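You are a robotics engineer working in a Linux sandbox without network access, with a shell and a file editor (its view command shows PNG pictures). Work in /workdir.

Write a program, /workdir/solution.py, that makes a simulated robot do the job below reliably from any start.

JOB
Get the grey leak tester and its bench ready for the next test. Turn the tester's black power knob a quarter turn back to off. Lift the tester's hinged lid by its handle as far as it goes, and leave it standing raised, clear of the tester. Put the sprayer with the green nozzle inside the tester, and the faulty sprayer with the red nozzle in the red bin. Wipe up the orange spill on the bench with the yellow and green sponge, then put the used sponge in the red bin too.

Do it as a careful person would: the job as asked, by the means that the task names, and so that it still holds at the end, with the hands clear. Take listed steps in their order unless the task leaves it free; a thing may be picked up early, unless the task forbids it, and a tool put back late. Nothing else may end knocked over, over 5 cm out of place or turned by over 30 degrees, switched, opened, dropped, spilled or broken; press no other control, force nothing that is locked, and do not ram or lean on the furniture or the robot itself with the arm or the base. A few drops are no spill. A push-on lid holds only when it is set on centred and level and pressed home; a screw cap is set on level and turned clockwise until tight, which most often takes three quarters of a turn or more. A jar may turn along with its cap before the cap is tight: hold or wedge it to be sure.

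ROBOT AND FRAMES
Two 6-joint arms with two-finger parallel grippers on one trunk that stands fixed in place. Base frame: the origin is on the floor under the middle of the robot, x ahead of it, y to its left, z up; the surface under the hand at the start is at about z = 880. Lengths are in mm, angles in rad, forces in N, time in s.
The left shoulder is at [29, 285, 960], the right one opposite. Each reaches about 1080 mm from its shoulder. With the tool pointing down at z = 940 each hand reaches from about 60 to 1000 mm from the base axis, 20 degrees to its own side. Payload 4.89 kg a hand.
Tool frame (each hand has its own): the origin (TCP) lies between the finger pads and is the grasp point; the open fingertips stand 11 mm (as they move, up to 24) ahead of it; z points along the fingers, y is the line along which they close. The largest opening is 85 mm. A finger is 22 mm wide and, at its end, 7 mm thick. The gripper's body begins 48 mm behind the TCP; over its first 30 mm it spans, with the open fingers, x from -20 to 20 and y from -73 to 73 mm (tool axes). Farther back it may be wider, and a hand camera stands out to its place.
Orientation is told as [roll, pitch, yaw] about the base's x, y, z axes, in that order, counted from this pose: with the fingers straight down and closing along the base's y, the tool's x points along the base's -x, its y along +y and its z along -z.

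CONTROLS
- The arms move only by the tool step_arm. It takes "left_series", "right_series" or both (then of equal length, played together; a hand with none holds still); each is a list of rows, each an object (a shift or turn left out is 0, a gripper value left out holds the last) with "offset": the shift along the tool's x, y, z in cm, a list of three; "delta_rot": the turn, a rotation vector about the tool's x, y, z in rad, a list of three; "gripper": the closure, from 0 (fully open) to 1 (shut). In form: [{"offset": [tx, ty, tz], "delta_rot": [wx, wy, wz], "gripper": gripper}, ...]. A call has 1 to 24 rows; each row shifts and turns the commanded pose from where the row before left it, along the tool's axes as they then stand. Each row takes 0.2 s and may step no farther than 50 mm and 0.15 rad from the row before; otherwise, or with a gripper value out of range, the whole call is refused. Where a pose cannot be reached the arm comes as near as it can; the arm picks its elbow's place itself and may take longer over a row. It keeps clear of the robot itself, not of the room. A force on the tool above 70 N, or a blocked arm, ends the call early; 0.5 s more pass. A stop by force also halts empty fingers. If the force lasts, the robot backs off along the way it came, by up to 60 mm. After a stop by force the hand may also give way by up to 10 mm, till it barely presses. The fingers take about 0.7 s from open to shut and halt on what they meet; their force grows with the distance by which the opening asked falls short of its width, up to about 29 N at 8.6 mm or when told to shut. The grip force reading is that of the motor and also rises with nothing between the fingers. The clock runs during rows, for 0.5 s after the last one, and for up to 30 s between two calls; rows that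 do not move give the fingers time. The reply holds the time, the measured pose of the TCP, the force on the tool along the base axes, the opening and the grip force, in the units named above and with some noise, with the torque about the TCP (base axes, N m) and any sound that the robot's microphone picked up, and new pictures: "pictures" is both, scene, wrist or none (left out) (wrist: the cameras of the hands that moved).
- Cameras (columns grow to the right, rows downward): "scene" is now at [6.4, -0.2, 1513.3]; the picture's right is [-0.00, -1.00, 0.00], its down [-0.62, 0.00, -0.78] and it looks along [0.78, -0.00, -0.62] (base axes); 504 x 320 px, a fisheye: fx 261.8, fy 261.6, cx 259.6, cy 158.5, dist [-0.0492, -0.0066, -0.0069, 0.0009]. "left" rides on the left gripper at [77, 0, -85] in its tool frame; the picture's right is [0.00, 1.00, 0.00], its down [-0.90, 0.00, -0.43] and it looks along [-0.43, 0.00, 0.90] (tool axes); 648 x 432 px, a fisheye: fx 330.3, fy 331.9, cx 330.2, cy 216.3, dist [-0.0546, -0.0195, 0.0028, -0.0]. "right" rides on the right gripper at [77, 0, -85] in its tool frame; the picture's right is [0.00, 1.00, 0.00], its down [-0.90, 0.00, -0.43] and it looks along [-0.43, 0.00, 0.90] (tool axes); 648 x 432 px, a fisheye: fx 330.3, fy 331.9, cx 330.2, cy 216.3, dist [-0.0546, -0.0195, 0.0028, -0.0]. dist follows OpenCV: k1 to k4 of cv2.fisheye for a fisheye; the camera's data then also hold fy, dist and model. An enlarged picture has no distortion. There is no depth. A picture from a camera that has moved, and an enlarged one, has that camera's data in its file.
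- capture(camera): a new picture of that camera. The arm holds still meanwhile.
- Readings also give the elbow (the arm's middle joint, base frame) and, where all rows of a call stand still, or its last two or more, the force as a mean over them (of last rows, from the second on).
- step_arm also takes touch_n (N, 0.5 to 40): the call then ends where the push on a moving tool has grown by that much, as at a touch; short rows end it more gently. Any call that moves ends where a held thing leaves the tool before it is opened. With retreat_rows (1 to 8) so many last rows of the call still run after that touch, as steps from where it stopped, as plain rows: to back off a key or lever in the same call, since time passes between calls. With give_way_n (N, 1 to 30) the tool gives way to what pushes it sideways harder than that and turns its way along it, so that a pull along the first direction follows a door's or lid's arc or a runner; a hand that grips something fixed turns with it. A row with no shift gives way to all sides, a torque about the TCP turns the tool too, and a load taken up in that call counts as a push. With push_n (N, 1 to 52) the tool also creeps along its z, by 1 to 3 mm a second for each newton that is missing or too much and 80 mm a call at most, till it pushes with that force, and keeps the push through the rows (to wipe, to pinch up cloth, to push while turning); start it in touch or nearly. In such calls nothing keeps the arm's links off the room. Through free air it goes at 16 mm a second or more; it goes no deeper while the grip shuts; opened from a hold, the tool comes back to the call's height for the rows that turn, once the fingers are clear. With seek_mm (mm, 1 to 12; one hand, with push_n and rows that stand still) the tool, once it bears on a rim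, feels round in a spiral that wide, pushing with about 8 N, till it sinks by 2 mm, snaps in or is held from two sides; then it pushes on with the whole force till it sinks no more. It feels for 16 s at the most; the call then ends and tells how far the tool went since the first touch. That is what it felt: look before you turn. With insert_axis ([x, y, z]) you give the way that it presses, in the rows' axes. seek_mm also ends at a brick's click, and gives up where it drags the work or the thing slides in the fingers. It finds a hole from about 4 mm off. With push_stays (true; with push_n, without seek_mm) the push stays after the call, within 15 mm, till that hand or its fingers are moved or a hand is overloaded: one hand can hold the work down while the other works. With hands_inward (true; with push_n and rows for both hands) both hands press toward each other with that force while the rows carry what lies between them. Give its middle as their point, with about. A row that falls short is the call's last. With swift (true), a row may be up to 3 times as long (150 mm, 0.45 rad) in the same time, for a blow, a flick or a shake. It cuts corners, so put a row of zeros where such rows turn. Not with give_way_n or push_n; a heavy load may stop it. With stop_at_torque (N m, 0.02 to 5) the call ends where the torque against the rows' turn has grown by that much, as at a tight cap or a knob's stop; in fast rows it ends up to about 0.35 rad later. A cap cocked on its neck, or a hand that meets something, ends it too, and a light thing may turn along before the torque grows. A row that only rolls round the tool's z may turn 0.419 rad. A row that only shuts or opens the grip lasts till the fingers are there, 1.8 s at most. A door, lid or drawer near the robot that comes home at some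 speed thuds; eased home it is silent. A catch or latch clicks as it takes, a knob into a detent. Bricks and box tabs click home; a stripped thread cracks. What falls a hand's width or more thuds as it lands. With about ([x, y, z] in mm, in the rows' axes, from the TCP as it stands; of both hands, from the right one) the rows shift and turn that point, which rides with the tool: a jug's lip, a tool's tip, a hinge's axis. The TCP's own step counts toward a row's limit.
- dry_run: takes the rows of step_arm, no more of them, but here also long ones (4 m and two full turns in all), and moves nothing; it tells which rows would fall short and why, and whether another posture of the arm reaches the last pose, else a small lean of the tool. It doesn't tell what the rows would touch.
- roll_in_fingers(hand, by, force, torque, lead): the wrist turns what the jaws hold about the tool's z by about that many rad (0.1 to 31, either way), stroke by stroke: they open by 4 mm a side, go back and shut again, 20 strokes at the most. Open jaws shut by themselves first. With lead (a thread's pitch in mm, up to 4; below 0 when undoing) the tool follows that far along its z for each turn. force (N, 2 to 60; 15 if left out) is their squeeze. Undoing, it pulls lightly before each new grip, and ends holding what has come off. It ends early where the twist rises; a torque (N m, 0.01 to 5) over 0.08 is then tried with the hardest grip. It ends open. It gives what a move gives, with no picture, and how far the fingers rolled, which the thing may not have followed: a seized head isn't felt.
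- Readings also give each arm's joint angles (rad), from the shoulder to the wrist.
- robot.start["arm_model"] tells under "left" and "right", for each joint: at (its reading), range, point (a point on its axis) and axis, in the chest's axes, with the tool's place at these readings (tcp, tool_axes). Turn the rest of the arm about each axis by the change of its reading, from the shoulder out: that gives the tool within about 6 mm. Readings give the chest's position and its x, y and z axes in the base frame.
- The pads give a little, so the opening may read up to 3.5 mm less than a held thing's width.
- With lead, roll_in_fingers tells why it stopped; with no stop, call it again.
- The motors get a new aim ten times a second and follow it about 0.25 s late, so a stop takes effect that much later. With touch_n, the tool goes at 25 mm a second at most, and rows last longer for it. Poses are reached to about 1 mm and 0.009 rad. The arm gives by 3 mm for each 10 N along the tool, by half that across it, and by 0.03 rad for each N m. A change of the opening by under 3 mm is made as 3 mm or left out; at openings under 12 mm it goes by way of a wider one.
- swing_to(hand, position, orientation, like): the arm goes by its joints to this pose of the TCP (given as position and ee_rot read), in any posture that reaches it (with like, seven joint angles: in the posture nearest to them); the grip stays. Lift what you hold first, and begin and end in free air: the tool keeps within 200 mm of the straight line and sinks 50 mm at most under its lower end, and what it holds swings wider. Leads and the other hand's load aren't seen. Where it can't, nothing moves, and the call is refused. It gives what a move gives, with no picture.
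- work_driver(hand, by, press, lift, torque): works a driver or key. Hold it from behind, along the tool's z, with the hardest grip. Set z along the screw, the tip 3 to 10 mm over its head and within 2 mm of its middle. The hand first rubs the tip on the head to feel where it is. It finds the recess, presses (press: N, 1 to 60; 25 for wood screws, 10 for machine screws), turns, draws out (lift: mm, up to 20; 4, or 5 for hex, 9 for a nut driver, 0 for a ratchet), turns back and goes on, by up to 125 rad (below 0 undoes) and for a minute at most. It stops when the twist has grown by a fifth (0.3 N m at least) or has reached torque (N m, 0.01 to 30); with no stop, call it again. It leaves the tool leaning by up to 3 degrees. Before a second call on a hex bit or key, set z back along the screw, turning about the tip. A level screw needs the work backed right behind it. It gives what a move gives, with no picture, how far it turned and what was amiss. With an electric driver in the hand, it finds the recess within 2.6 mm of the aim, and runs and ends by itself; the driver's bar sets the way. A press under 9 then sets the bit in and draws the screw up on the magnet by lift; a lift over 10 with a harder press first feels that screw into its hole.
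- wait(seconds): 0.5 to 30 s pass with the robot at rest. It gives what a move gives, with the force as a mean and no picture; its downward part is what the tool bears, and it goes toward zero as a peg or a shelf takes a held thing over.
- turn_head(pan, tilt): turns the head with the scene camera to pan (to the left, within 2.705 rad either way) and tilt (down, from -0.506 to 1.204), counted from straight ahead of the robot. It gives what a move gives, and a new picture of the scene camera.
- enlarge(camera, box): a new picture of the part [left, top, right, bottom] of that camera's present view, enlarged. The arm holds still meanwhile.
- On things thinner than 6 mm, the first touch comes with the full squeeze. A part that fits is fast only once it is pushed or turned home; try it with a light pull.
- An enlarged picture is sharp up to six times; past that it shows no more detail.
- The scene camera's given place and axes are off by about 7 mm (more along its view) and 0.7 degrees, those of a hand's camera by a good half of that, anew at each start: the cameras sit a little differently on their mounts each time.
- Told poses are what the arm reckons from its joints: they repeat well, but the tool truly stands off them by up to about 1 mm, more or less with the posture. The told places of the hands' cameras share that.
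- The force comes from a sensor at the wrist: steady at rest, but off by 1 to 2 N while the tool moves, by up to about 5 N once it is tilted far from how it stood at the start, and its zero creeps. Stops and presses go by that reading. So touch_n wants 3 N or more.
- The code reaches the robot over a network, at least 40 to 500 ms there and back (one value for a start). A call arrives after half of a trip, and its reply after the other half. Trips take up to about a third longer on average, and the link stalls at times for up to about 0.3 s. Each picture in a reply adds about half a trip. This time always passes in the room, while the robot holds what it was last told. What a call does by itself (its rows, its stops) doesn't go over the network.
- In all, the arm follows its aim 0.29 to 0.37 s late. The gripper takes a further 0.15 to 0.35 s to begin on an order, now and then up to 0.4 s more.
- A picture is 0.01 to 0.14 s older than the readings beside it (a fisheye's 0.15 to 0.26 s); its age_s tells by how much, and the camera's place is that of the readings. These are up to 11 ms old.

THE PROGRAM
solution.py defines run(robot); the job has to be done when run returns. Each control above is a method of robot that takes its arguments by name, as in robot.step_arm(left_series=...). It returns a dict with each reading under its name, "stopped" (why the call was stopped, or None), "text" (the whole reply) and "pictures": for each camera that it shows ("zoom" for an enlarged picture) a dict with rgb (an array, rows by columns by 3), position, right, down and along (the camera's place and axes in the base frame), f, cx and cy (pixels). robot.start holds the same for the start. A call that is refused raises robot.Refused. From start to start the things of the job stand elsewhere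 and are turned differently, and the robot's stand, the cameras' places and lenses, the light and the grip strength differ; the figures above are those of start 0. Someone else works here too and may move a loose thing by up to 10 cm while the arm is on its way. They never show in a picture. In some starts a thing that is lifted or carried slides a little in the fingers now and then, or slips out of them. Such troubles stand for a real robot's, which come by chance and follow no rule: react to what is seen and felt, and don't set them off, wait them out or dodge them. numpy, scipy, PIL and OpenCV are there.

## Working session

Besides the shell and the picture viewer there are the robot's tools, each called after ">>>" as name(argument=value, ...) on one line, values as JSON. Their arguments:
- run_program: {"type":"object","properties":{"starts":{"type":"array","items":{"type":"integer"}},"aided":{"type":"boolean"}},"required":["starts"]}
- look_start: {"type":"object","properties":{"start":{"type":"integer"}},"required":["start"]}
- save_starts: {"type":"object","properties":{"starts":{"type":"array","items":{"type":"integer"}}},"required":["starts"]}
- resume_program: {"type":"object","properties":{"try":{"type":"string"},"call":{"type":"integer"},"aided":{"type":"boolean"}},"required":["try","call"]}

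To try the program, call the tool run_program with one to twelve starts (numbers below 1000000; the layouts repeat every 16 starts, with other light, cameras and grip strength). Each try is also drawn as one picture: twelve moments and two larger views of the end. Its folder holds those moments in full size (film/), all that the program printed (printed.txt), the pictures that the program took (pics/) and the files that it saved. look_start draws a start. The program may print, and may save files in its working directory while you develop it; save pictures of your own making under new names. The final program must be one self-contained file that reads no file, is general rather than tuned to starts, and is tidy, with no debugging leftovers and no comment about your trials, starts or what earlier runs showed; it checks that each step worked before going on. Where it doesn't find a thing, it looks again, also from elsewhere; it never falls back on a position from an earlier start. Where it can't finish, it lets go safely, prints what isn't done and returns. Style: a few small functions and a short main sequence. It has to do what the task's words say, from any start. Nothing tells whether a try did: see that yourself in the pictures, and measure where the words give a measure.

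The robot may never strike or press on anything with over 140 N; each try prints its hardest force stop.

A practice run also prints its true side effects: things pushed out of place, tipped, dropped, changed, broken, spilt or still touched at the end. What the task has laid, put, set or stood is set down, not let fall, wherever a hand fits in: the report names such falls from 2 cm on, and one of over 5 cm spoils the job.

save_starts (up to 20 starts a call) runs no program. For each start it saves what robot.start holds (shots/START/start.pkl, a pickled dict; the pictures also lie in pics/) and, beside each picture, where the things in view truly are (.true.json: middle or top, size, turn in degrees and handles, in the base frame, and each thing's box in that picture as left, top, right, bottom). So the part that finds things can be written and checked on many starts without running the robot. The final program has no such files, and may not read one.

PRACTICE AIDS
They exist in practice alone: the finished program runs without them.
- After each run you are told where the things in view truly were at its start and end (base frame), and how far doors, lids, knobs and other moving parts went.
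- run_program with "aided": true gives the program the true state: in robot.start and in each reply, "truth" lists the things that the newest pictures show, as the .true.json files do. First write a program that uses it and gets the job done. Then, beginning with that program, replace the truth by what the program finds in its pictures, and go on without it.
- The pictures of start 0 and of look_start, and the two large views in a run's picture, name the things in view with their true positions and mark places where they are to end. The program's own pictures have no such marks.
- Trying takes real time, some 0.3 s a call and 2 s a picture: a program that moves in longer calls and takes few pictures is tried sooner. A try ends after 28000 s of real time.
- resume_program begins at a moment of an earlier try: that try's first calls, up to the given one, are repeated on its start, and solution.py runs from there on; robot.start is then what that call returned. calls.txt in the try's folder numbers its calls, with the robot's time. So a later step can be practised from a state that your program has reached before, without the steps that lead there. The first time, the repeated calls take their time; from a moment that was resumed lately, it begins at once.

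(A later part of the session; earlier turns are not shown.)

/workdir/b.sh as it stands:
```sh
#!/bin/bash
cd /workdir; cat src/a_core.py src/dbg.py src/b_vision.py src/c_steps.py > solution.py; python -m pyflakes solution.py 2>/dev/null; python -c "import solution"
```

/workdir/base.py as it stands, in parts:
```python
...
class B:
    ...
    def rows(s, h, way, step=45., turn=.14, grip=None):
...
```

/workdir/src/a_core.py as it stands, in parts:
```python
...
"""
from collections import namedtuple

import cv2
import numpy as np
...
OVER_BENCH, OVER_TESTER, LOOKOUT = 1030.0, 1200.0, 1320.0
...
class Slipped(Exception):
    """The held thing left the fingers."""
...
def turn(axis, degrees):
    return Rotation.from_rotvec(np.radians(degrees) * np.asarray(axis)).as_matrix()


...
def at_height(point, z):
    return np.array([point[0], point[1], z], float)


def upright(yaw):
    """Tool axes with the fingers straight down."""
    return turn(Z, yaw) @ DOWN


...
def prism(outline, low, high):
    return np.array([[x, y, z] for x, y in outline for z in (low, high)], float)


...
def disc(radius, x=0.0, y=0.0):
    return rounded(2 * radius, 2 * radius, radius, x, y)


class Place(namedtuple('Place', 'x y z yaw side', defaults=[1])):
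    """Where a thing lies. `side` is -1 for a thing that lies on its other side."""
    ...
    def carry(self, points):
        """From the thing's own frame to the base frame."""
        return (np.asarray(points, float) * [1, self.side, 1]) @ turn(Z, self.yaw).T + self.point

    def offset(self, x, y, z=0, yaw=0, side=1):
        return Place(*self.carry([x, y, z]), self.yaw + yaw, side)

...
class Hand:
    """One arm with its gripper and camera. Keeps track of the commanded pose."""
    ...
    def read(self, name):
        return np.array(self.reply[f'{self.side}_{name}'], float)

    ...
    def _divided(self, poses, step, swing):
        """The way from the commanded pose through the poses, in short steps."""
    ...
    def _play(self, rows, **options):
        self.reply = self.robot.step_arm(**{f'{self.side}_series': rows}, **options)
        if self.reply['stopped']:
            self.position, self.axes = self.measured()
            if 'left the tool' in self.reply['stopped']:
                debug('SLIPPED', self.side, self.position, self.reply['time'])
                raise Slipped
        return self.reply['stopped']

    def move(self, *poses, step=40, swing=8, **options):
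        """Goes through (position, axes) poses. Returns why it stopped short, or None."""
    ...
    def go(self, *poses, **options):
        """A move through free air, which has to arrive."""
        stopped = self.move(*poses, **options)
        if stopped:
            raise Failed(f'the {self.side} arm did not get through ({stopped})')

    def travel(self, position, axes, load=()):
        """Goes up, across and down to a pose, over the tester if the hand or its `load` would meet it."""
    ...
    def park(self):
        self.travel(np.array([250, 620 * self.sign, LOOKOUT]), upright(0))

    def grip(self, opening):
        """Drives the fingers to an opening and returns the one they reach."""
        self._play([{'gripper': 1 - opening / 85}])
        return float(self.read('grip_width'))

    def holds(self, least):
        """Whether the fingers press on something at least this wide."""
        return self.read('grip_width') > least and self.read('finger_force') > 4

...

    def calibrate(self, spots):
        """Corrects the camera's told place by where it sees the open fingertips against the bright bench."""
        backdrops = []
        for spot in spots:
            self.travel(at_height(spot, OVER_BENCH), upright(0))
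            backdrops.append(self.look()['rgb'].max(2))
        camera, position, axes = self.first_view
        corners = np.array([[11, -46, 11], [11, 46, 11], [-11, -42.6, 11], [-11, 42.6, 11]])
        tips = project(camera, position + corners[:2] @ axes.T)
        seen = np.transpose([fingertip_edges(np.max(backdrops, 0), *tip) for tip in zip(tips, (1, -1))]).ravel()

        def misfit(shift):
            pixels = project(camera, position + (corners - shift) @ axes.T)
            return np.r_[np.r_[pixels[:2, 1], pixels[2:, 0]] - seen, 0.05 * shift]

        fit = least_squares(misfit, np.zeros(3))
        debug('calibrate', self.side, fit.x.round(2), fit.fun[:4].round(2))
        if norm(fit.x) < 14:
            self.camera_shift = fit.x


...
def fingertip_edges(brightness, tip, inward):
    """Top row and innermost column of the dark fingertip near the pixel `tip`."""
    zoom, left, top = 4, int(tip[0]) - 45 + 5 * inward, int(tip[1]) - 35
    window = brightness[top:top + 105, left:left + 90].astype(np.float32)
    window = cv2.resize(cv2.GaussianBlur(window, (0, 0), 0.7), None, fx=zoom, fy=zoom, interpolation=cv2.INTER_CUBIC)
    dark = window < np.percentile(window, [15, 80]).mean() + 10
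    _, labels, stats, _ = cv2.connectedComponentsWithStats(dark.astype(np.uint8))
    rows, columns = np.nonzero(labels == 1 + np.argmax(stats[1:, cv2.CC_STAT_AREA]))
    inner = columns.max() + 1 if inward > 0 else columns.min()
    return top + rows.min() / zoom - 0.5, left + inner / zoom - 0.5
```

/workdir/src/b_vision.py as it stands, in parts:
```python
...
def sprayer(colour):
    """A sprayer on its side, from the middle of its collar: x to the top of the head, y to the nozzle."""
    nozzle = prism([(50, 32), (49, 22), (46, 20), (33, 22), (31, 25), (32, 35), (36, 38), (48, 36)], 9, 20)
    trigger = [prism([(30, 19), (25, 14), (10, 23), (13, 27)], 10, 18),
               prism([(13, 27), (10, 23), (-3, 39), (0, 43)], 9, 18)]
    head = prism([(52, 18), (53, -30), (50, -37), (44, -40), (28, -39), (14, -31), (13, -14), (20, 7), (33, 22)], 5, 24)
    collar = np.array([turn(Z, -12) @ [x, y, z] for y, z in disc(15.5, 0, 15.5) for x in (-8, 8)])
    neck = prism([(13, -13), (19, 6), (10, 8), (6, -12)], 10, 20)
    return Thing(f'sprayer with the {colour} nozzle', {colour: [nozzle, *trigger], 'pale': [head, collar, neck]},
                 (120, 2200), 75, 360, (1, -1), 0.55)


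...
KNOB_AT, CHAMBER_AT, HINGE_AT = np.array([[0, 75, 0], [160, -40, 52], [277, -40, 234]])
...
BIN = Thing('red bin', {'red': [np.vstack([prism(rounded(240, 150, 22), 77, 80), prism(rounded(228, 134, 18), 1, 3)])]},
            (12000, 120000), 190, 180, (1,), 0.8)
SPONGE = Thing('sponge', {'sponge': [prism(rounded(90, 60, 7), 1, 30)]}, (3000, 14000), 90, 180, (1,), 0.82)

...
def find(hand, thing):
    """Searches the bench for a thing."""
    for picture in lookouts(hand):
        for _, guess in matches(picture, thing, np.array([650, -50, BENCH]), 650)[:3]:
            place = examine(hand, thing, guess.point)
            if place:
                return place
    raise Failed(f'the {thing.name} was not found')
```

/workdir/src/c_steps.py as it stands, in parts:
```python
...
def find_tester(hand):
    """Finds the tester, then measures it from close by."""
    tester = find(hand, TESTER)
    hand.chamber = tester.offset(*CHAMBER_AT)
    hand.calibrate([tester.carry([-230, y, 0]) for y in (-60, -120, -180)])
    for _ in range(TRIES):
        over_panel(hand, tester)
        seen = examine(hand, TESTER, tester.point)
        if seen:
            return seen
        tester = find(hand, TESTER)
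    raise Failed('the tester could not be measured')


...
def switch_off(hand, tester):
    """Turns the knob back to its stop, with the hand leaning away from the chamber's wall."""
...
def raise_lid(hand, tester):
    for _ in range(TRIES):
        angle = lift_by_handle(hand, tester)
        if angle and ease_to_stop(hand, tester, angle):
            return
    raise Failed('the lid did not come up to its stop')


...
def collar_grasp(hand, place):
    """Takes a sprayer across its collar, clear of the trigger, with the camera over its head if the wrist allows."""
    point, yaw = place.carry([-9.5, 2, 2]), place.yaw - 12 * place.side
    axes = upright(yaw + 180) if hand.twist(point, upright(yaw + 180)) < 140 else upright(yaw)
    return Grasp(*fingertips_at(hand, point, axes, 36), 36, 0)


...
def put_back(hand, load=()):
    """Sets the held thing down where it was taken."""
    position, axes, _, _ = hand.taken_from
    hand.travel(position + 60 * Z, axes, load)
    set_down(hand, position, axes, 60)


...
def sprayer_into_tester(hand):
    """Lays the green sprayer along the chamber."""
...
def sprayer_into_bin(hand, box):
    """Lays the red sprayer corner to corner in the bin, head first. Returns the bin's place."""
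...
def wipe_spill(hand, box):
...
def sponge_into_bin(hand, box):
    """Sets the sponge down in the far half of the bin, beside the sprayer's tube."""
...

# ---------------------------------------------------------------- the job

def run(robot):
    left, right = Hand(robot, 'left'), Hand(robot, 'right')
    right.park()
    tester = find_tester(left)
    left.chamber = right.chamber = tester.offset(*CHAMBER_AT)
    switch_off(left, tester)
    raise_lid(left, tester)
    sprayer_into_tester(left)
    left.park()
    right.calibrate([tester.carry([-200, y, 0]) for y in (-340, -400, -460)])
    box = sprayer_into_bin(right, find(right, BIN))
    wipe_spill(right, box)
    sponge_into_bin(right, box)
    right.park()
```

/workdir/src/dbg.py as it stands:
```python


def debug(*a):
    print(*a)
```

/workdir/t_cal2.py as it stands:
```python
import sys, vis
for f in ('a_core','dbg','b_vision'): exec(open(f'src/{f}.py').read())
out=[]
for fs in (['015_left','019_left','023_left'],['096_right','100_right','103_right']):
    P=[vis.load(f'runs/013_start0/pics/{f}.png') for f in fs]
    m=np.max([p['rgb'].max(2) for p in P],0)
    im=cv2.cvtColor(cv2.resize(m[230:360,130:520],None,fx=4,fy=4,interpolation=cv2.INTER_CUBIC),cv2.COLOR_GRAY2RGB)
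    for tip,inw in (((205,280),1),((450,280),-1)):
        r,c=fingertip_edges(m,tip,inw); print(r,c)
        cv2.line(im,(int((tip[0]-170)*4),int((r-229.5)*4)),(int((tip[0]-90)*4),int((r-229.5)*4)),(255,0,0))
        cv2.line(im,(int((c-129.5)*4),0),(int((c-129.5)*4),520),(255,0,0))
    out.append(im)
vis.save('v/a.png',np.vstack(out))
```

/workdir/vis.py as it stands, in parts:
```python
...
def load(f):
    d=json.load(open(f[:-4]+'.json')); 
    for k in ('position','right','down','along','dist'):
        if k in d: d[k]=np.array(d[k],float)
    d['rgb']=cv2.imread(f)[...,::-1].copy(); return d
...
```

```bash
cd /workdir && python - <<'EOF'
import re
def sub(path, old, new):
    s=open(path).read(); assert s.count(old)==1,(path,old,s.count(old)); open(path,'w').write(s.replace(old,new))
A,B,C='src/a_core.py','src/b_vision.py','src/c_steps.py'
sub(A,'''    rows, columns = np.nonzero(labels == 1 + np.argmax(stats[1:, cv2.CC_STAT_AREA]))
''','''    rows, columns = np.nonzero(labels == 1 + np.argmax(stats[1:, cv2.CC_STAT_AREA]))
    columns = columns[rows < rows.min() + 50 * zoom]
''')
sub(A,'''    def calibrate(self, spots):
        """Corrects the camera's told place by where it sees the open fingertips against the bright bench."""
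        backdrops = []
        for spot in spots:
            self.travel(at_height(spot, OVER_BENCH), upright(0))
''','''    def calibrate(self, tester):
        """Corrects the camera's told place by where it sees the open fingertips against the bright bench."""
        backdrops = []
        for spot in tester.carry([[-215, -290, 0], [-170, -350, 0], [-195, -410, 0]]):
            self.travel(at_height(spot, OVER_BENCH), upright(0))
''')
sub(C,"hand.calibrate([tester.carry([-230, y, 0]) for y in (-60, -120, -180)])","hand.calibrate(tester)")
sub(B,'''    nozzle = prism([(50, 32), (49, 22), (46, 20), (33, 22), (31, 25), (32, 35), (36, 38), (48, 36)], 9, 20)
    trigger = [prism([(30, 19), (25, 14), (10, 23), (13, 27)], 10, 18),
               prism([(13, 27), (10, 23), (-3, 39), (0, 43)], 9, 18)]
    head = prism([(52, 18), (53, -30), (50, -37), (44, -40), (28, -39), (14, -31), (13, -14), (20, 7), (33, 22)], 5, 24)
    collar = np.array([turn(Z, -12) @ [x, y, z] for y, z in disc(15.5, 0, 15.5) for x in (-8, 8)])
    neck = prism([(13, -13), (19, 6), (10, 8), (6, -12)], 10, 20)
''','''    nozzle = prism([(53, 33), (50, 22), (35, 23), (33, 27), (34, 33), (38, 37.5), (46, 36)], 8.5, 17)
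    trigger = [prism([(30, 21.5), (25, 16), (11, 23), (16, 27)], 5, 16),
               prism([(11, 23), (16, 27), (-2, 37), (2, 43)], 5, 16)]
    head = prism([(54, 17), (53, -30), (50, -35), (44, -38), (30, -37), (14, -30), (13, -14), (18, 7), (35, 20)], 3, 24)
    collar = np.array([turn(Z, -12) @ [x, y, z] + 2 * X for y, z in disc(16, 0, 12.5) for x in (-8, 8)])
    neck = prism([(13, -13), (19, 6), (10, 8), (6, -12)], 8, 20)
''')
sub(B,"(120, 2200), 75, 360, (1, -1), 0.55)","(120, 2200), 75, 360, (1, -1), 0.74)")
sub(B,"90, 180, (1,), 0.82)","90, 180, (1,), 0.86)")
sub(B,"650)[:3]:","650)[:5]:")
sub(C,"place.carry([-9.5, 2, 2])","place.carry([-8.5, 1.8, 2])")
s=open(C).read()
s=s[:s.index('def run(robot):')]+'''def do_steps(left, right):
    """Works through the job and yields after each of the STEPS."""
    right.park()
    tester = find_tester(left)
    left.chamber = right.chamber = tester.offset(*CHAMBER_AT)
    yield switch_off(left, tester)
    yield raise_lid(left, tester)
    yield sprayer_into_tester(left)
    left.park()
    right.calibrate(tester)
    box = sprayer_into_bin(right, find(right, BIN))
    yield
    yield wipe_spill(right, box)
    yield sponge_into_bin(right, box)


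def withdraw(hand):
    """Sets down what the hand carries, lets go of anything else and parks it."""
    with suppress(Failed, Slipped, hand.robot.Refused):
        if hand.taken_from and hand.holds(26):
            put_back(hand)
        elif hand.holds(8):
            hand.grip(26)
            hand.move((hand.position - 65 * hand.axes[:, 2], hand.axes), step=15)
    with suppress(Failed, Slipped, hand.robot.Refused):
        hand.park()


def run(robot):
    hands = Hand(robot, 'left'), Hand(robot, 'right')
    undone = list(STEPS)
    try:
        for _ in do_steps(*hands):
            undone.pop(0)
    except (Failed, Slipped, robot.Refused) as trouble:
        print(f'Stopped: {trouble}. Not done: {", ".join(undone)}.')
    for hand in hands:
        withdraw(hand)
'''
s=s.replace('''# ---------------------------------------------------------------- the job
''','''# ---------------------------------------------------------------- the job

STEPS = ('switching the tester off', 'raising the lid', 'putting the green sprayer in the tester',
         'putting the red sprayer in the bin', 'wiping up the spill', 'putting the sponge in the bin')

''')
open(C,'w').write(s)
sub(A,"from collections import namedtuple\n","from collections import namedtuple\nfrom contextlib import suppress\n")
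sub(A,"raise Slipped\n","raise Slipped('the held thing left the fingers')\n")
EOF
./b.sh; python t_cal2.py
```

```text
278.5 214.5
279.75 426.75
262.0 216.0
263.25 427.75
```

>>> run_program(starts=[19,21,18,27])

```text
start 19: the program ran to its end; ended at 352 s after 172 calls; force stops 0; side effects: red bin was pushed out of place; sponge was let fall 2 cm into its place; picture: runs/014_start19/film.png
truly, at the start (base frame, mm): tester power switch middle [698.0, 335.0, 944.0], turned to 90.0 degrees (shut 0.0, open 90.0); tester lid middle [855.0, 220.0, 1109.0], turned to -0.0 degrees (shut 0.0, open 100.0); green tipped sprayer middle [546.0, 61.0, 891.0], turned -95.0 degrees; red tipped sprayer middle [489.0, 325.0, 891.0], turned -90.0 degrees; red reject bin top [935.0, -150.0, 883.0], turned -90.0 degrees; sponge middle [720.0, -178.0, 896.0]
truly, at the end (base frame, mm): tester power switch middle [698.0, 335.0, 944.0], turned to 0.0 degrees (shut 0.0, open 90.0); tester lid middle [991.0, 220.0, 1233.0], turned to 100.0 degrees (shut 0.0, open 100.0); green tipped sprayer middle [886.0, 229.0, 943.0], turned -125.0 degrees; tester chamber top [858.0, 220.0, 932.0], turned -90.0 degrees; sponge middle [916.0, -77.0, 907.0]
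truly, parts that move: tester power switch turns from 0 (shut) to 90 (open) degrees: 90 at the start, -0 to 90 on the way, 0 at the end; tester lid turns from 0 (shut) to 100 (open) degrees: -0 at the start, -0 to 100 on the way, 100 at the end; sprayer trigger turns from 0 (shut) to 20 (open) degrees: -0 at the start, -0 to -0 on the way, -0 at the end; sprayer trigger turns from 0 (shut) to 20 (open) degrees: -0 at the start, -0 to -0 on the way, -0 at the end; test button slides from 0 (shut) to 4 (open) mm: -0 at the start, -0 to -0 on the way, -0 at the end; top drawer slides from 0 (shut) to 420 (open) mm: 0 at the start, 0 to 0 on the way, 0 at the end; sprayer trigger turns from 0 (shut) to 20 (open) degrees: -0 at the start, -0 to -0 on the way, -0 at the end; sprayer trigger turns from 0 (shut) to 20 (open) degrees: -0 at the start, -0 to -0 on the way, -0 at the end
ster 210.0 [0.86] [699.6, 261.0, 880.0, 0.0, 1.0]
knob ['head pan, tilt: [-0.037, 0.876]', 'stopped in row 5 (left hand): the torque grew by the amount asked; the commanded pose is now the measured one'] [0.2 0.  1.9]
match power knob 75.0 [0.89] [698.5, 333.5, 880.0, -89.5, 1.0]
lid 62 [-8.1  0.8 -0.7] 12.1
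push [-4.1 -1.2 -1. ] None
stop 4.303839510797793 [-1.2 -0.8 -0.4] stopped in row 8 (left hand): the force on the tool changed by as much as was asked; the commanded pose now lies on the row's line, as far along as the tool got
match sprayer with the green nozzle 650 [0.67, 0.38] [601.4, -3.9, 880.0, 161.1, -1.0]
match sprayer with the green nozzle 112.5 [0.93] [563.3, 6.1, 880.0, -4.0, 1.0]
match sprayer with the green nozzle 112.5 [0.93] [557.9, 4.7, 880.0, -3.8, 1.0]
down [0. 0. 0.] None
grip 30.7 31.7 125.7
lower [ 0.8  0.1 -0.9] [0.4 0.1 0. ] [-0.04  0.05  0.01] 30.7
shows green [-64.] [713.25]
calibrate right [4.1  6.34 2.17] [ 0.11 -0.11 -0.01 -0.  ]
match red bin 650 [0.99] [939.0, -154.5, 880.0, 0.0, 1.0]
match red bin 285.0 [0.99] [939.1, -152.9, 880.0, 0.0, 1.0]
match sprayer with the red nozzle 650 [0.61] [505.9, 262.7, 880.0, 0.9, 1.0]
match sprayer with the red nozzle 112.5 [0.86] [507.7, 267.9, 880.0, 1.1, 1.0]
match sprayer with the red nozzle 112.5 [0.93, 0.67] [505.1, 270.2, 880.0, -0.4, 1.0]
down [0. 0. 0.] None
grip 30.4 31.6 193.1
match red bin 320 [0.8] [937.4, -153.8, 880.0, -0.4, 1.0]
lower [ 1.2 -1.5 -3.5] [-0.5 -0.9  0.3] [ 0.12 -0.02  0.03] 30.4
match red bin 320 [0.95] [938.0, -151.5, 880.0, -0.2, 1.0]
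shows pale [-31.] [2499.75]
spill [(5871, array([ 582., -223.,  880.]))]
match sponge 650 [0.97, 0.89, 0.75] [718.1, -181.1, 880.0, 0.0, 1.0]
match sponge 135.0 [0.97] [719.8, -180.2, 880.0, -3.3, 1.0]
match sponge 135.0 [0.98] [718.2, -178.5, 880.0, -1.1, 1.0]
down [0. 0. 0.] None
grip 32.9 11.3 255.2
press [ 582.  -126.8  919.7] [ 0.6 -0.4  3.7]
wiped [ 598.25250965 -128.30501931  919.7       ] [ 0.8 -2.6  3.6]
spill []
match red bin 320 [0.86] [894.5, -105.0, 880.0, 87.1, 1.0]
match red bin 320 [0.92] [938.2, -149.3, 880.0, -0.2, 1.0]
match red bin 320 [0.86] [894.7, -106.4, 880.0, 86.0, 1.0]
match red bin 320 [0.91] [938.5, -150.6, 880.0, 1.5, 1.0]
match red bin 320 [0.86] [894.0, -104.2, 880.0, 87.6, 1.0]
lower [ 11.6 -15.3   9.4] [-0.2 -0.2  0. ] [ 0.03 -0.02  0.02] 31.9
lower [  9.6 -12.7   7. ] [ 0.2 -0.3  2.2] [0.04 0.01 0.02] 31.9
match red bin 320 [0.87] [930.4, -91.1, 880.0, 25.3, 1.0]
shows sponge [-41.] [7164.0]

start 21: the program ran to its end; ended at 87 s after 44 calls; force stops 0; side effects: tester lid was not taken as far as it goes; sponge was laid on the spill, not wiped over it; picture: runs/014_start21/film.png
truly, at the start (base frame, mm): tester power switch middle [598.0, 385.0, 944.0], turned to 90.0 degrees (shut 0.0, open 90.0); tester lid middle [755.0, 270.0, 1109.0], turned to -0.0 degrees (shut 0.0, open 100.0); green tipped sprayer middle [446.0, 111.0, 891.0], turned -95.0 degrees; red tipped sprayer middle [389.0, 375.0, 891.0], turned -90.0 degrees; red reject bin top [835.0, -100.0, 883.0], turned -90.0 degrees; sponge middle [654.0, -51.0, 896.0]
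truly, at the end (base frame, mm): tester power switch middle [598.0, 385.0, 944.0], turned to -0.0 degrees (shut 0.0, open 90.0); tester lid middle [828.0, 270.0, 1224.0], turned to 69.5 degrees (shut 0.0, open 100.0); green tipped sprayer middle [446.0, 111.0, 891.0], turned -95.0 degrees; red tipped sprayer middle [389.0, 375.0, 891.0], turned -90.0 degrees; red reject bin top [835.0, -100.0, 883.0], turned -90.0 degrees; sponge middle [654.0, -51.0, 896.0]
truly, parts that move: tester power switch turns from 0 (shut) to 90 (open) degrees: 90 at the start, -0 to 90 on the way, -0 at the end; tester lid turns from 0 (shut) to 100 (open) degrees: -0 at the start, -0 to 69.5 on the way, 69.5 at the end; sprayer trigger turns from 0 (shut) to 20 (open) degrees: -0 at the start, -0 to -0 on the way, -0 at the end; sprayer trigger turns from 0 (shut) to 20 (open) degrees: -0 at the start, -0 to -0 on the way, -0 at the end; test button slides from 0 (shut) to 4 (open) mm: -0 at the start, -0 to -0 on the way, -0 at the end; top drawer slides from 0 (shut) to 420 (open) mm: 0 at the start, 0 to 0 on the way, 0 at the end; sprayer trigger turns from 0 (shut) to 20 (open) degrees: -0 at the start, -0 to -0 on the way, -0 at the end
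match tester 650 [0.74, 0.5] [585.6, 302.3, 880.0, -0.5, 1.0]
match tester 210.0 [0.88] [586.7, 302.1, 880.0, 0.0, 1.0]
calibrate left [-3.8   3.45  0.52] [ 0.38 -0.37 -0.01 -0.02]
match tester 210.0 [0.86] [595.8, 309.6, 880.0, -1.1, 1.0]
knob ['heard: click', 'stopped in row 5 (left hand): the torque grew by the amount asked; the commanded pose is now the measured one'] [1.2 1.1 2.3]
match power knob 75.0 [0.89] [595.3, 382.0, 880.0, 89.6, 1.0]
SHORT left [ 825.56223247  265.17586333 1336.29653644] [ 820.   266.6 1343.3] time: 76.8
left_position: [820.0, 266.6, 1343.3]
left_ee_rot: [-0.546, -0.009, 1.558]
left_wrist_force: [-7.0, 7.2, -3.8]
left_ft_torque: [-0.03, 0.02, -0.03]
left_grip_width: 10.9
left_finger_force: 42.8
left_joint angles: [0.031, 0.48, 0.0, 0.668, 1.693, 1.588, 1.583]
left_elbow: [255.9, 407.1, 13
Stopped: the left arm did not get through (it fell short). Not done: raising the lid, putting the green sprayer in the tester, putting the red sprayer in the bin, wiping up the spill, putting the sponge in the bin.

start 18: the program ran to its end; ended at 177 s after 93 calls; force stops 0; side effects: sponge was laid on the spill, not wiped over it; picture: runs/014_start18/film.png
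truly, at the start (base frame, mm): tester power switch middle [498.0, 385.0, 944.0], turned to 90.0 degrees (shut 0.0, open 90.0); tester lid middle [655.0, 270.0, 1109.0], turned to -0.0 degrees (shut 0.0, open 100.0); green tipped sprayer middle [346.0, 111.0, 891.0], turned -95.0 degrees; tester chamber top [657.0, 270.0, 932.0], turned -90.0 degrees; red tipped sprayer middle [289.0, 375.0, 891.0], turned -90.0 degrees; red reject bin top [735.0, -100.0, 883.0], turned -90.0 degrees; sponge middle [504.0, -344.0, 896.0]
truly, at the end (base frame, mm): tester power switch middle [498.0, 385.0, 944.0], turned to -0.0 degrees (shut 0.0, open 90.0); tester lid middle [791.0, 270.0, 1233.0], turned to 100.0 degrees (shut 0.0, open 100.0); green tipped sprayer middle [685.0, 275.0, 943.0], turned -125.0 degrees; tester chamber top [657.0, 270.0, 932.0], turned -90.0 degrees; red tipped sprayer middle [290.0, 376.0, 891.0], turned -91.0 degrees; red reject bin top [735.0, -100.0, 883.0], turned -90.0 degrees; sponge middle [504.0, -344.0, 896.0]
truly, parts that move: tester power switch turns from 0 (shut) to 90 (open) degrees: 90 at the start, -0 to 90 on the way, -0 at the end; tester lid turns from 0 (shut) to 100 (open) degrees: -0 at the start, -0 to 100 on the way, 100 at the end; test button slides from 0 (shut) to 4 (open) mm: -0 at the start, -0 to -0 on the way, -0 at the end; sprayer trigger turns from 0 (shut) to 20 (open) degrees: -0 at the start, -0 to -0 on the way, -0 at the end; sprayer trigger turns from 0 (shut) to 20 (open) degrees: -0 at the start, -0 to -0 on the way, -0 at the end; sprayer trigger turns from 0 (shut) to 20 (open) degrees: -0 at the start, -0 to -0 on the way, -0 at the end; top drawer slides from 0 (shut) to 420 (open) mm: 0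 at the start, 0 to 0 on the way, 0 at the end; middle drawer slides from 0 (shut) to 420 (open) mm: 0 at the start, 0 to 0 on the way, 0 at the end
match tester 650 [0.73, 0.45] [506.9, 313.6, 880.0, -1.6, 1.0]
match tester 210.0 [0.87] [507.6, 316.0, 880.0, 0.0, 1.0]
calibrate left [ 5.76 -4.12  0.25] [ 0.29 -0.3  -0.03 -0.02]
match tester 210.0 [0.85] [499.7, 310.2, 880.0, -1.1, 1.0]
knob ['heard: click', 'stopped in row 6 (left hand): the torque grew by the amount asked; the commanded pose is now the measured one'] [1.3 1.1 0.6]
match power knob 75.0 [0.9] [498.7, 382.8, 880.0, 89.5, 1.0]
lid 78 [-5.7  7.1  0. ] 12.0
push [-1.9 -0.4 -4. ] None
stop 3.1624288733252843 [ 1.8 -1.3 -2.4] stopped in row 8 (left hand): the force on the tool changed by as much as was asked; the commanded pose now lies on the row's line, as far along as the tool got
match sprayer with the green nozzle 650 [0.74, 0.49] [405.4, 48.3, 880.0, 168.9, -1.0]
match sprayer with the green nozzle 112.5 [0.94] [359.9, 56.9, 880.0, -5.1, 1.0]
match sprayer with the green nozzle 112.5 [0.92] [357.3, 52.9, 880.0, -2.7, 1.0]
down [0. 0. 0.] None
grip 30.8 22.6 120.9
lower [0.2 0.2 0.6] [0.5 0.1 1.5] [-0.03  0.03  0.02] 30.8
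shows green [-63.] [798.75]
calibrate right [-1.06  1.19  0.45] [ 0.07 -0.07 -0.   -0.  ]
match red bin 650 [0.99] [736.8, -102.5, 880.0, -0.5, 1.0]
match red bin 285.0 [0.99] [737.8, -101.2, 880.0, -0.5, 1.0]
match sprayer with the red nozzle 650 [0.7] [305.6, 317.4, 880.0, -2.4, 1.0]
match sprayer with the red nozzle 112.5 [0.83, 0.53] [305.7, 321.3, 880.0, -1.5, 1.0]
SHORT right [297.25807429 323.33807326 955.        ] [ 306.6  192.4 1099.5] time: 170.2
left_position: [249.5, 620.7, 1319.4]
left_ee_rot: [0.0, 0.002, -0.001]
left_wrist_force: [-0.1, 0.1, 0.2]
left_ft_torque: [0.01, -0.02, 0.02]
left_grip_width: 37.2
left_finger_force: 0.1
left_joint angles: [-1.319, -0.449, 0.0, 1.428, 0.981, 1.573, -1.321]
left_elbow: [21.0, 240.1, 1343
Stopped: the right arm did not get through (it fell short). Not done: putting the red sprayer in the bin, wiping up the spill, putting the sponge in the bin.

start 27: the program ran to its end; ended at 416 s after 184 calls; force stops 0; side effects: none; picture: runs/014_start27/film.png
truly, at the start (base frame, mm): tester power switch middle [698.0, 385.0, 944.0], turned to 90.0 degrees (shut 0.0, open 90.0); tester lid middle [855.0, 270.0, 1109.0], turned to -0.0 degrees (shut 0.0, open 100.0); green tipped sprayer middle [546.0, 111.0, 891.0], turned -95.0 degrees; red tipped sprayer middle [489.0, 375.0, 891.0], turned -90.0 degrees; red reject bin top [935.0, -100.0, 883.0], turned -90.0 degrees; sponge middle [676.0, -265.0, 896.0]
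truly, at the end (base frame, mm): tester power switch middle [698.0, 385.0, 944.0], turned to 0.0 degrees (shut 0.0, open 90.0); tester lid middle [991.0, 270.0, 1233.0], turned to 100.0 degrees (shut 0.0, open 100.0); green tipped sprayer middle [884.0, 278.0, 943.0], turned -124.0 degrees; tester chamber top [857.0, 270.0, 932.0], turned -90.0 degrees; red tipped sprayer middle [950.0, -88.0, 934.0], turned 155.0 degrees; red reject bin top [925.0, -56.0, 883.0], turned -80.0 degrees; sponge middle [926.0, -38.0, 917.0]
truly, parts that move: tester power switch turns from 0 (shut) to 90 (open) degrees: 90 at the start, -0 to 90 on the way, 0 at the end; tester lid turns from 0 (shut) to 100 (open) degrees: -0 at the start, -0 to 100 on the way, 100 at the end; sprayer trigger turns from 0 (shut) to 20 (open) degrees: -0 at the start, -0 to -0 on the way, -0 at the end; sprayer trigger turns from 0 (shut) to 20 (open) degrees: -0 at the start, -0 to -0 on the way, -0 at the end; test button slides from 0 (shut) to 4 (open) mm: -0 at the start, -0 to -0 on the way, -0 at the end; top drawer slides from 0 (shut) to 420 (open) mm: 0 at the start, 0 to 0 on the way, 0 at the end; sprayer trigger turns from 0 (shut) to 20 (open) degrees: -0 at the start, -0 to -0 on the way, -0 at the end; sprayer trigger turns from 0 (shut) to 20 (open) degrees: -0 at the start, -0 to -0 on the way, -0 at the end
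2] 11.8
push [-5.7 -1.8 -0.8] None
stop 1.8322536205428672 [-3.1 -1.2 -0.8] stopped in row 8 (left hand): the force on the tool changed by as much as was asked; the commanded pose now lies on the row's line, as far along as the tool got
match sprayer with the green nozzle 650 [0.82] [560.3, 48.3, 880.0, 0.0, 1.0]
match sprayer with the green nozzle 112.5 [0.93] [557.0, 52.4, 880.0, -4.0, 1.0]
match sprayer with the green nozzle 112.5 [0.93] [556.1, 53.4, 880.0, -3.3, 1.0]
down [0. 0. 0.] None
grip 30.3 22.8 139.1
lower [ 2.  -0.3 -1.8] [-0.4  0.   0.5] [ 0.02 -0.08  0.02] 30.3
shows green [-66.] [630.0]
calibrate right [-2.44 -0.38 12.86] [-0.02  0.02  0.02 -0.02]
match red bin 650 [0.99] [930.9, -105.8, 880.0, -0.5, 1.0]
match red bin 285.0 [0.99] [932.2, -104.2, 880.0, -0.5, 1.0]
match sprayer with the red nozzle 650 [0.52] [506.6, 381.8, 880.0, -156.0, 1.0]
match sprayer with the red nozzle 112.5 [0.83] [504.1, 315.1, 880.0, 1.1, 1.0]
match sprayer with the red nozzle 112.5 [0.93, 0.67] [505.5, 320.7, 880.0, 0.2, 1.0]
down [0. 0. 0.] None
grip 30.7 22.6 212.5
match red bin 320 [0.78] [1039.8, -47.9, 880.0, 53.5, 1.0]
match red bin 320 [0.89] [931.8, -109.3, 880.0, -51.6, 1.0]
match red bin 320 [0.73] [933.0, -100.4, 880.0, -0.5, 1.0]
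match red bin 320 [0.77] [1042.2, -48.3, 880.0, 53.5, 1.0]
match red bin 320 [0.89] [934.7, -107.1, 880.0, -50.5, 1.0]
lower [21.1 -2.7 15.8] [ 0.2  1.7 -1.2] [-0.2  -0.03 -0.05] 30.3
lower [18.8 -3.6 14.8] [ 0.5  2.5 -0.1] [-0.33  0.05 -0.12] 30.3
match red bin 320 [0.95] [933.5, -93.4, 880.0, -3.5, 1.0]
shows pale [ 62. -56.] [9310.5, 3714.75]
spill [(5829, array([ 580., -173.,  880.]))]
match sponge 650 [0.95, 0.81, 0.78] [670.5, -269.3, 880.0, 0.0, 1.0]
match sponge 135.0 [0.97] [673.4, -267.1, 880.0, 5.6, 1.0]
match sponge 135.0 [0.98] [674.8, -265.4, 880.0, 3.8, 1.0]
down [0. 0. 0.] None
grip 33.3 12.1 312.0
press [580.8 -79.6 917.1] [ 0.2 -0.1  3.5]
wiped [597.1768559  -78.74672489 917.1       ] [-0.1 -1.7  3.4]
spill []
match red bin 320 [0.84] [891.9, -45.4, 880.0, 84.0, 1.0]
match red bin 320 [0.9] [950.1, -92.5, 880.0, -1.3, 1.0]
match red bin 320 [0.86] [901.3, -46.6, 880.0, 89.5, 1.0]
match red bin 320 [0.9] [934.7, -91.1, 880.0, -2.7, 1.0]
match red bin 320 [0.85] [891.0, -45.8, 880.0, 84.5, 1.0]
lower [ 19.9 -28.1  22.6] [0.6 0.5 1.4] [-0.16  0.02 -0.1 ] 32.6
lower [ 19.  -27.4  21.8] [0.1 0.3 1.3] [-0.17 -0.03 -0.08] 32.6
match red bin 320 [0.88] [926.2, -57.6, 880.0, 9.6, 1.0]
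shows sponge [-35.] [6338.25]
```

```bash
cd /workdir && cat runs/014_start18/printed.txt | tail -12; tail -12 runs/014_start18/calls.txt | cut -c1-400; ls runs/014_start27/pics | grep png | tr '\n' ' '; grep -n capture runs/014_start27/calls.txt | cut -c1-100 | tail -20
```

```text
match sprayer with the red nozzle 650 [0.7] [305.6, 317.4, 880.0, -2.4, 1.0]
match sprayer with the red nozzle 112.5 [0.83, 0.53] [305.7, 321.3, 880.0, -1.5, 1.0]
SHORT right [297.25807429 323.33807326 955.        ] [ 306.6  192.4 1099.5] time: 170.2
left_position: [249.5, 620.7, 1319.4]
left_ee_rot: [0.0, 0.002, -0.001]
left_wrist_force: [-0.1, 0.1, 0.2]
left_ft_torque: [0.01, -0.02, 0.02]
left_grip_width: 37.2
left_finger_force: 0.1
left_joint angles: [-1.319, -0.449, 0.0, 1.428, 0.981, 1.573, -1.321]
left_elbow: [21.0, 240.1, 1343
Stopped: the right arm did not get through (it fell short). Not done: putting the red sprayer in the bin, wiping up the spill, putting the sponge in the bin.
82 159.0 s capture
83 160.3 s wait
84 160.4 s enlarge
85 161.6 s step_arm
86 162.9 s step_arm
87 164.1 s wait
88 164.2 s capture
89 165.5 s wait
90 165.7 s enlarge
91 170.2 s step_arm
92 171.8 s step_arm
93 177.4 s step_arm
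000_left.png 000_right.png 000_scene.png 002_left.png 004_right.png 009_left.png 012_zoom.png 016_left.png 019_left.png 023_left.png 027_zoom.png 044_zoom.png 071_left.png 073_zoom.png 077_zoom.png 091_left.png 096_right.png 099_right.png 103_right.png 106_right.png 108_zoom.png 113_right.png 115_zoom.png 120_zoom.png 131_right.png 134_right.png 138_right.png 141_right.png 145_right.png 155_right.png 157_right.png 161_right.png 164_zoom.png 168_right.png 171_zoom.png 174_zoom.png 192_zoom.png 195_right.png 198_right.png 202_right.png 205_right.png 208_right.png 218_right.png 220_right.png 76:76 175.2 s capture
79:79 179.1 s capture
82:82 184.3 s capture
88:88 191.5 s capture
103:103 224.5 s capture
106:106 231.0 s capture
109:109 238.1 s capture
112:112 243.3 s capture
115:115 249.9 s capture
124:124 273.2 s capture
126:126 275.3 s capture
129:129 282.0 s capture
136:136 293.5 s capture
159:159 357.8 s capture
162:162 364.1 s capture
165:165 370.2 s capture
168:168 376.8 s capture
171:171 383.3 s capture
180:180 406.0 s capture
182:182 408.2 s capture
```

View /workdir/runs/014_start18/film.png

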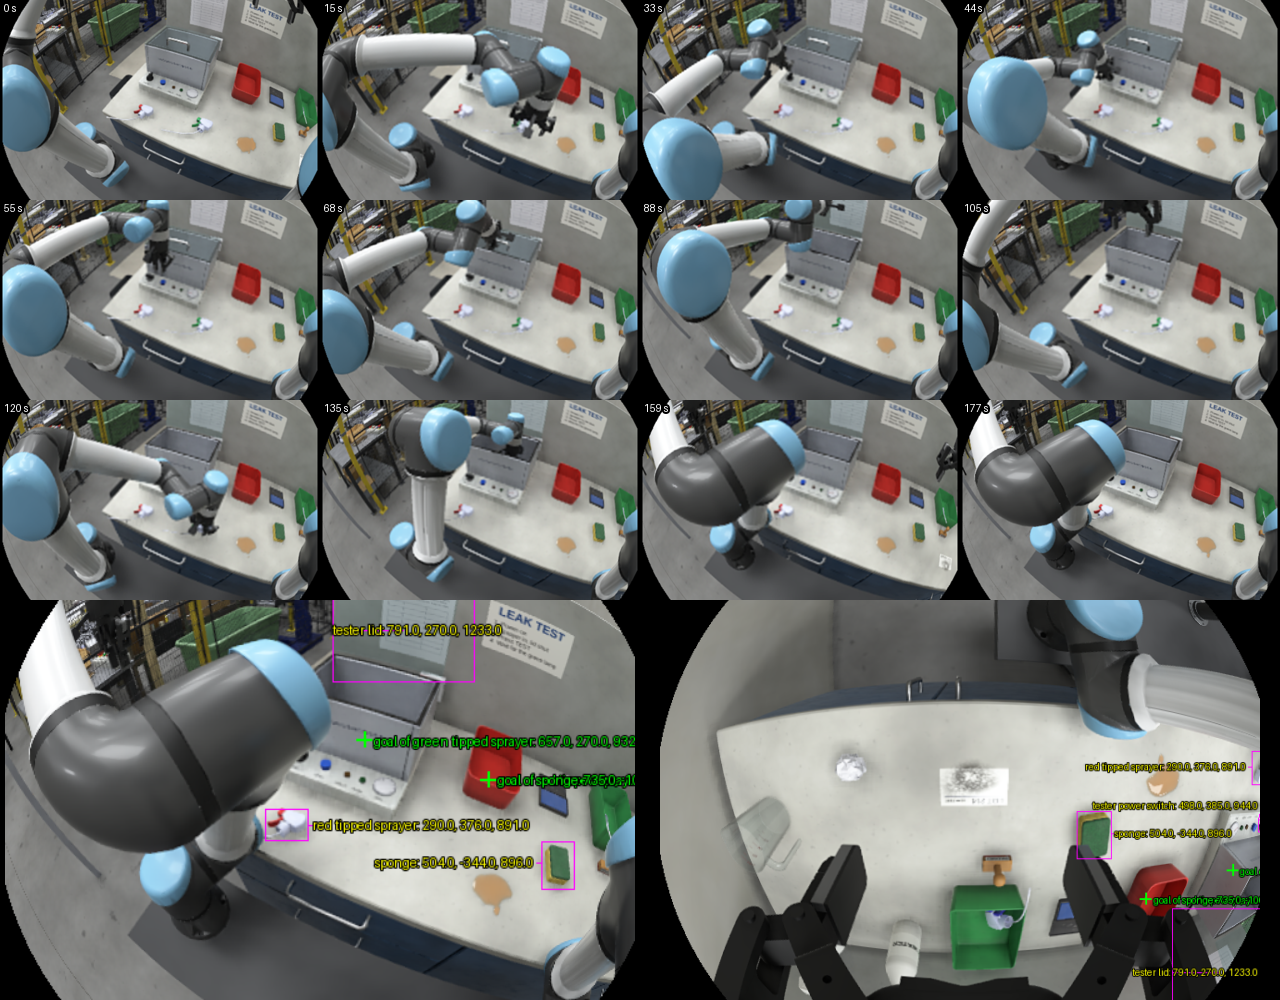

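```bash
cd /workdir && cat mk.sh src/say.py; cat > src/x2.py <<'EOF'

def rows_to(hand, *poses):
    rows=[]; p,a=hand.position,hand.axes
    for position,axes in hand._divided(poses,60,30):
        rows.append({'offset': (a.T @ (position - p) / 10).tolist(),'delta_rot': Rotation.from_matrix(a.T @ axes).as_rotvec().tolist()}); p,a=position,axes
    return rows
def run(robot):
    left, right = Hand(robot, 'left'), Hand(robot, 'right')
    place=Place(305.7,321.3,880,-1.5)
    g=collar_grasp(right,place)
    right.go((np.array([400,100,1200.]),g.axes))
    for park,yaw in (((250,620,1320),0),((300,800,1320),0),((450,650,1320),0),((100,800,1400),0)):
        left.go((np.array(park,float),upright(yaw)))
        print(park, left.read('elbow'), left.read('joint angles'))
        for tgt in (g.position, g.position+[-40,50,0], g.position+[0,100,0]):
            r=robot.dry_run(right_series=rows_to(right,(at_height(tgt,1030),g.axes),(tgt,g.axes)))
            print('   ',tgt.round(), r['text'][-420:])
    robot.capture(camera='scene')
EOF
./mk.sh src/a_core.py src/dbg.py src/b_vision.py src/c_steps.py src/x2.py
```

```text
#!/bin/bash
cat "$@" > /workdir/solution.py


def say(hand, text=''):
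    r = hand.reply
    print(text, 't', r['time'], r[hand.side + '_position'], 'F', r[hand.side + '_wrist_force'], 'T', r[hand.side + '_ft_torque'], 'w', r[hand.side + '_grip_width'], r[hand.side + '_finger_force'], (r['stopped'] or '')[:70])
```

>>> resume_program(try="014_start18", call=90)

```text
start 18: the program ran to its end; ended at 182 s after 22 calls; force stops 0; side effects: sponge was laid on the spill, not wiped over it; picture: runs/015_start18/film.png
truly, at the start (base frame, mm): tester power switch middle [498.0, 385.0, 944.0], turned to 90.0 degrees (shut 0.0, open 90.0); tester lid middle [655.0, 270.0, 1109.0], turned to -0.0 degrees (shut 0.0, open 100.0); green tipped sprayer middle [346.0, 111.0, 891.0], turned -95.0 degrees; tester chamber top [657.0, 270.0, 932.0], turned -90.0 degrees; red tipped sprayer middle [289.0, 375.0, 891.0], turned -90.0 degrees; red reject bin top [735.0, -100.0, 883.0], turned -90.0 degrees; sponge middle [504.0, -344.0, 896.0]
truly, at the end (base frame, mm): tester power switch middle [498.0, 385.0, 944.0], turned to -0.0 degrees (shut 0.0, open 90.0); tester lid middle [791.0, 270.0, 1233.0], turned to 100.0 degrees (shut 0.0, open 100.0); green tipped sprayer middle [685.0, 275.0, 943.0], turned -125.0 degrees; tester chamber top [657.0, 270.0, 932.0], turned -90.0 degrees; red tipped sprayer middle [294.0, 379.0, 891.0], turned -96.0 degrees; red reject bin top [735.0, -100.0, 883.0], turned -90.0 degrees; sponge middle [504.0, -344.0, 896.0]; test button middle [498.0, 310.0, 936.0], slid to -0.0 (shut 0.0, open 4.0); sprayer trigger middle [324.0, 347.0, 892.0], turned to -0.0 degrees (shut 0.0, open 20.0); sprayer trigger middle [695.0, 233.0, 944.0], turned to -0.0 degrees (shut 0.0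, open 20.0)
truly, parts that move: tester power switch turns from 0 (shut) to 90 (open) degrees: 90 at the start, -0 to 90 on the way, -0 at the end; tester lid turns from 0 (shut) to 100 (open) degrees: -0 at the start, -0 to 100 on the way, 100 at the end; test button slides from 0 (shut) to 4 (open) mm: -0 at the start, -0 to -0 on the way, -0 at the end; sprayer trigger turns from 0 (shut) to 20 (open) degrees: -0 at the start, -0 to -0 on the way, -0 at the end; sprayer trigger turns from 0 (shut) to 20 (open) degrees: -0 at the start, -0 to -0 on the way, -0 at the end; sprayer trigger turns from 0 (shut) to 20 (open) degrees: -0 at the start, -0 to -0 on the way, -0 at the end; top drawer slides from 0 (shut) to 420 (open) mm: 0 at the start, 0 to 0 on the way, 0 at the end; middle drawer slides from 0 (shut) to 420 (open) mm: 0 at the start, 0 to 0 on the way, 0 at the end
r arm; short by 4.0 mm and 0.0 rad; no clear posture reaches the last pose from here)
    [297. 423. 905.] right hand would fall short: row 4, 5, 6, 7, 8, 9, 10 (row 4: the arm would meet the other arm; short by 25.0 mm and 0.0 rad; no clear posture reaches the last pose from here)
(300, 800, 1320) [  61.1  398.  1384. ] [-1.311 -0.049  0.     1.15   1.101  1.567 -1.314]
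    [297. 323. 905.] right hand would fall short: row 5, 6, 7, 8 (row 5: the arm would meet the other arm; short by 45.0 mm and 0.0 rad; no clear posture reaches the last pose from here; it does with the tool turned by [0.506, -0.122, 0.0] rad about the base axes)
    [257. 373. 905.] right hand would fall short: row 4, 5, 6, 7, 8, 9 (row 4: the arm would meet the other arm; short by 7.0 mm and 0.0 rad; no clear posture reaches the last pose from here)
    [297. 423. 905.] right hand would fall short: row 5, 6, 7, 8, 9, 10 (row 5: the arm would meet the other arm; short by 18.0 mm and 0.0 rad; no clear posture reaches the last pose from here)
(450, 650, 1320) [  51.9  400.8 1384.9] [-0.833 -0.045  0.     1.145  1.107  1.571 -0.834]
    [297. 323. 905.] right hand would fall short: row 7, 8 (row 7: the arm would meet the other arm; short by 7.0 mm and 0.0 rad; no clear posture reaches the last pose from here; it does with the tool turned by [-0.14, 0.227, 0.0] rad about the base axes)
    [257. 373. 905.] right hand would fall short: row 5, 6, 7, 8, 9 (row 5: the arm would meet the other arm; short by 51.0 mm and 0.0 rad; no clear posture reaches the last pose from here; it does with the tool turned by [0.122, 0.506, 0.0] rad about the base axes)
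    [297. 423. 905.] right hand would fall short: row 6, 7, 8, 9, 10 (row 6: the arm would meet the other arm; short by 52.0 mm and 0.0 rad; another posture of the arm reaches the last pose)
(100, 800, 1400) [  76.1  385.1 1383. ] [-1.829 -0.089  0.     0.941  0.852  1.564 -1.831]
    [297. 323. 905.] every row is in reach
    [257. 373. 905.] right hand would fall short: row 5, 6, 7, 8, 9 (row 5: the arm would meet the other arm; short by 12.0 mm and 0.0 rad; no clear posture reaches the last pose from here; it does with the tool turned by [0.454, 0.279, 0.0] rad about the base axes)
    [297. 423. 905.] right hand would fall short: row 6, 7, 8, 9, 10 (row 6: the arm would meet the other arm; short by 36.0 mm and 0.0 rad; no clear posture reaches the last pose from here; it does with the tool turned by [0.454, 0.279, 0.0] rad about the base axes)
```

```bash
cd /workdir && cat runs/015_start18/printed.txt | cut -c1-260 | head -5; python -c "
import pickle,numpy as np
s=pickle.load(open('shots/2/start.pkl','rb'))
for k,v in s['arm_model']['left'].items(): print(k,v)
print(s['left_joint angles'],s['left_elbow'],s['left_position'])
"; cat kin.py; ls runs/015_start18/film runs/015_start18/pics
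```

```text
(250, 620, 1320) [  21.   239.9 1343.1] [-1.316 -0.447  0.     1.424  0.977  1.573 -1.319]
    [297. 323. 905.] right hand would fall short: row 4, 5, 6, 7, 8 (row 4: the arm would meet the other arm; short by 59.0 mm and 0.0 rad; no clear posture reaches the last pose from here; it does with the tool turned by [0.122, 0.506, 0.0] rad about the base
    [257. 373. 905.] right hand would fall short: row 3, 4, 5, 6, 7, 8, 9 (row 3: the arm would meet the other arm; short by 4.0 mm and 0.0 rad; no clear posture reaches the last pose from here)
    [297. 423. 905.] right hand would fall short: row 4, 5, 6, 7, 8, 9, 10 (row 4: the arm would meet the other arm; short by 25.0 mm and 0.0 rad; no clear posture reaches the last pose from here)
(300, 800, 1320) [  61.1  398.  1384. ] [-1.311 -0.049  0.     1.15   1.101  1.567 -1.314]
at [0.2419, -0.13212, 0.0, 0.85172, 0.72012, 1.57097, 0.2412]
range [[-2.96706, 2.96706], [-1.65806, 1.95477], [0.0, 0.0], [0.03491, 2.86234], [-1.15192, 4.76475], [-2.96706, 2.96706], [-3.05433, 3.05433]]
point [[60.0, 420.0, 0.0], [27.0, 286.0, 0.0], [27.0, 286.0, 0.0], [4.0, 426.6, 421.3], [254.9, 364.7, 716.1], [224.4, 241.4, 716.1], [321.6, 217.5, 616.1]]
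axis [[0.0, 0.0, -1.0], [0.2395, 0.9709, 0.0], [0.0, 0.0, 0.0], [0.2395, 0.9709, 0.0], [-0.2395, -0.9709, 0.0], [0.9709, -0.2395, 0.0005], [-0.0005, -0.0001, 1.0]]
slides [False, False, False, False, False, False, False]
tcp [321.7, 217.5, 474.1]
tool_axes [[-1.0, 0.0007, -0.0005], [0.0007, 1.0, 0.0001], [0.0005, 0.0001, -1.0]]
[0.243, -0.133, 0.0, 0.852, 0.721, 1.571, 0.241] [4.2, 427.0, 1380.9] [321.8, 217.3, 1434.2]
import numpy as np, pickle
from base import *
from scipy.optimize import least_squares
d0=pickle.load(open('/workdir/shots/0/start.pkl','rb')); M=d0['arm_model']; CH=np.array([0,0,960.])
J=[0,1,3,4,5,6]
def fk(h,q,full=False):
    m=M[h]; R=np.eye(3); t=np.zeros(3); pts=[]; axs=[]
    for j in J:
        p=np.array(m['point'][j]); a=np.array(m['axis'][j]); a=a/np.linalg.norm(a)
        pts.append(R@p+t+CH); axs.append(R@a)
        Q=rot(a*(q[j]-m['at'][j])); t=t+R@(p-Q@p); R=R@Q
    P=R@np.array(m['tcp'])+t+CH; T=R@np.array(m['tool_axes']).T
    return (P,T,np.array(pts),np.array(axs)) if full else (P,T)
def ik(h,P,T,q0=None):
    q=np.array(M[h]['at'] if q0 is None else q0,float); rg=np.array(M[h]['range'])
    for i in range(200):
        p,R,pts,axs=fk(h,q,True)
        e=np.r_[P-p,200*Rot.from_matrix(T@R.T).as_rotvec()]
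        if np.linalg.norm(e)<.05: break
        Jm=np.vstack([np.cross(axs,p-pts).T,200*axs.T])
        dq=np.linalg.solve(Jm.T@Jm+25*np.eye(6),Jm.T@e); dq*=min(1,.25/np.abs(dq).max())
        q[J]+=dq; q=np.clip(q,rg[:,0],rg[:,1])
    return q,np.linalg.norm(e)
def stretch(h,P,T):
    "shoulder-to-wrist1 distance (max 817) for the start posture"
    s=1 if h=='left' else -1
    w=np.asarray(P,float)-242.2*T[:,2]-np.array([60,420*s,960.])
    r=np.hypot(w[0],w[1]); a=np.arctan2(w[1],w[0])+s*np.arcsin(127/r)
    n=np.array([-np.sin(a),np.cos(a),0]); u=np.cross(n,T[:,2]); u/=np.linalg.norm(u)
    v=w+u*100; v=v-n*(v@n)
    return np.linalg.norm(v)
if __name__=='__main__':
    print(fk('left',[-0.188, -0.257, 0.0, 2.585, 3.103, 1.44, -0.134],True))
    print(fk('right',[-0.103, 0.393, 0.0, 1.773, 3.093, 0.304, -0.621]))
    for h,P,T in [('left',[900,200,1100],DOWN),('right',[900,-100,1100],ry(-30)@DOWN),('right',[500,300,950],DOWN)]:
        q,e=ik(h,np.array(P,float),T); pts=fk(h,q,True)[2]; print(q.round(2),e,stretch(h,P,T),np.sqrt(425**2+392**2+2*425*392*np.cos(q[3])))
    for px,py in [(775,270),(875,170),(875,270),(925,170),(975,220),(975,270)]:
        print(px,py)
        for phi,back,dy in [(-5,15,0),(-30,15,50),(-40,15,50)]:
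            o=[]
            for th in range(50,101,5):
                L=ry(th); H=np.array([px,py+dy,1114])+L@np.array([-210,0,35]); T=ry(th+phi-90)@DOWN
                o.append(int(stretch('left',H-back*T[:,2],T)))
            print('  ',phi,o)
runs/015_start18/film:
00_0s.png
01_15s.png
02_33s.png
03_44s.png
04_63s.png
05_76s.png
06_95s.png
07_112s.png
08_135s.png
09_151s.png
10_179s.png
11_182s.png

runs/015_start18/pics:
114_zoom.json
114_zoom.png
116_left.json
116_left.png
119_right.json
119_right.png
138_scene.json
138_scene.png
```

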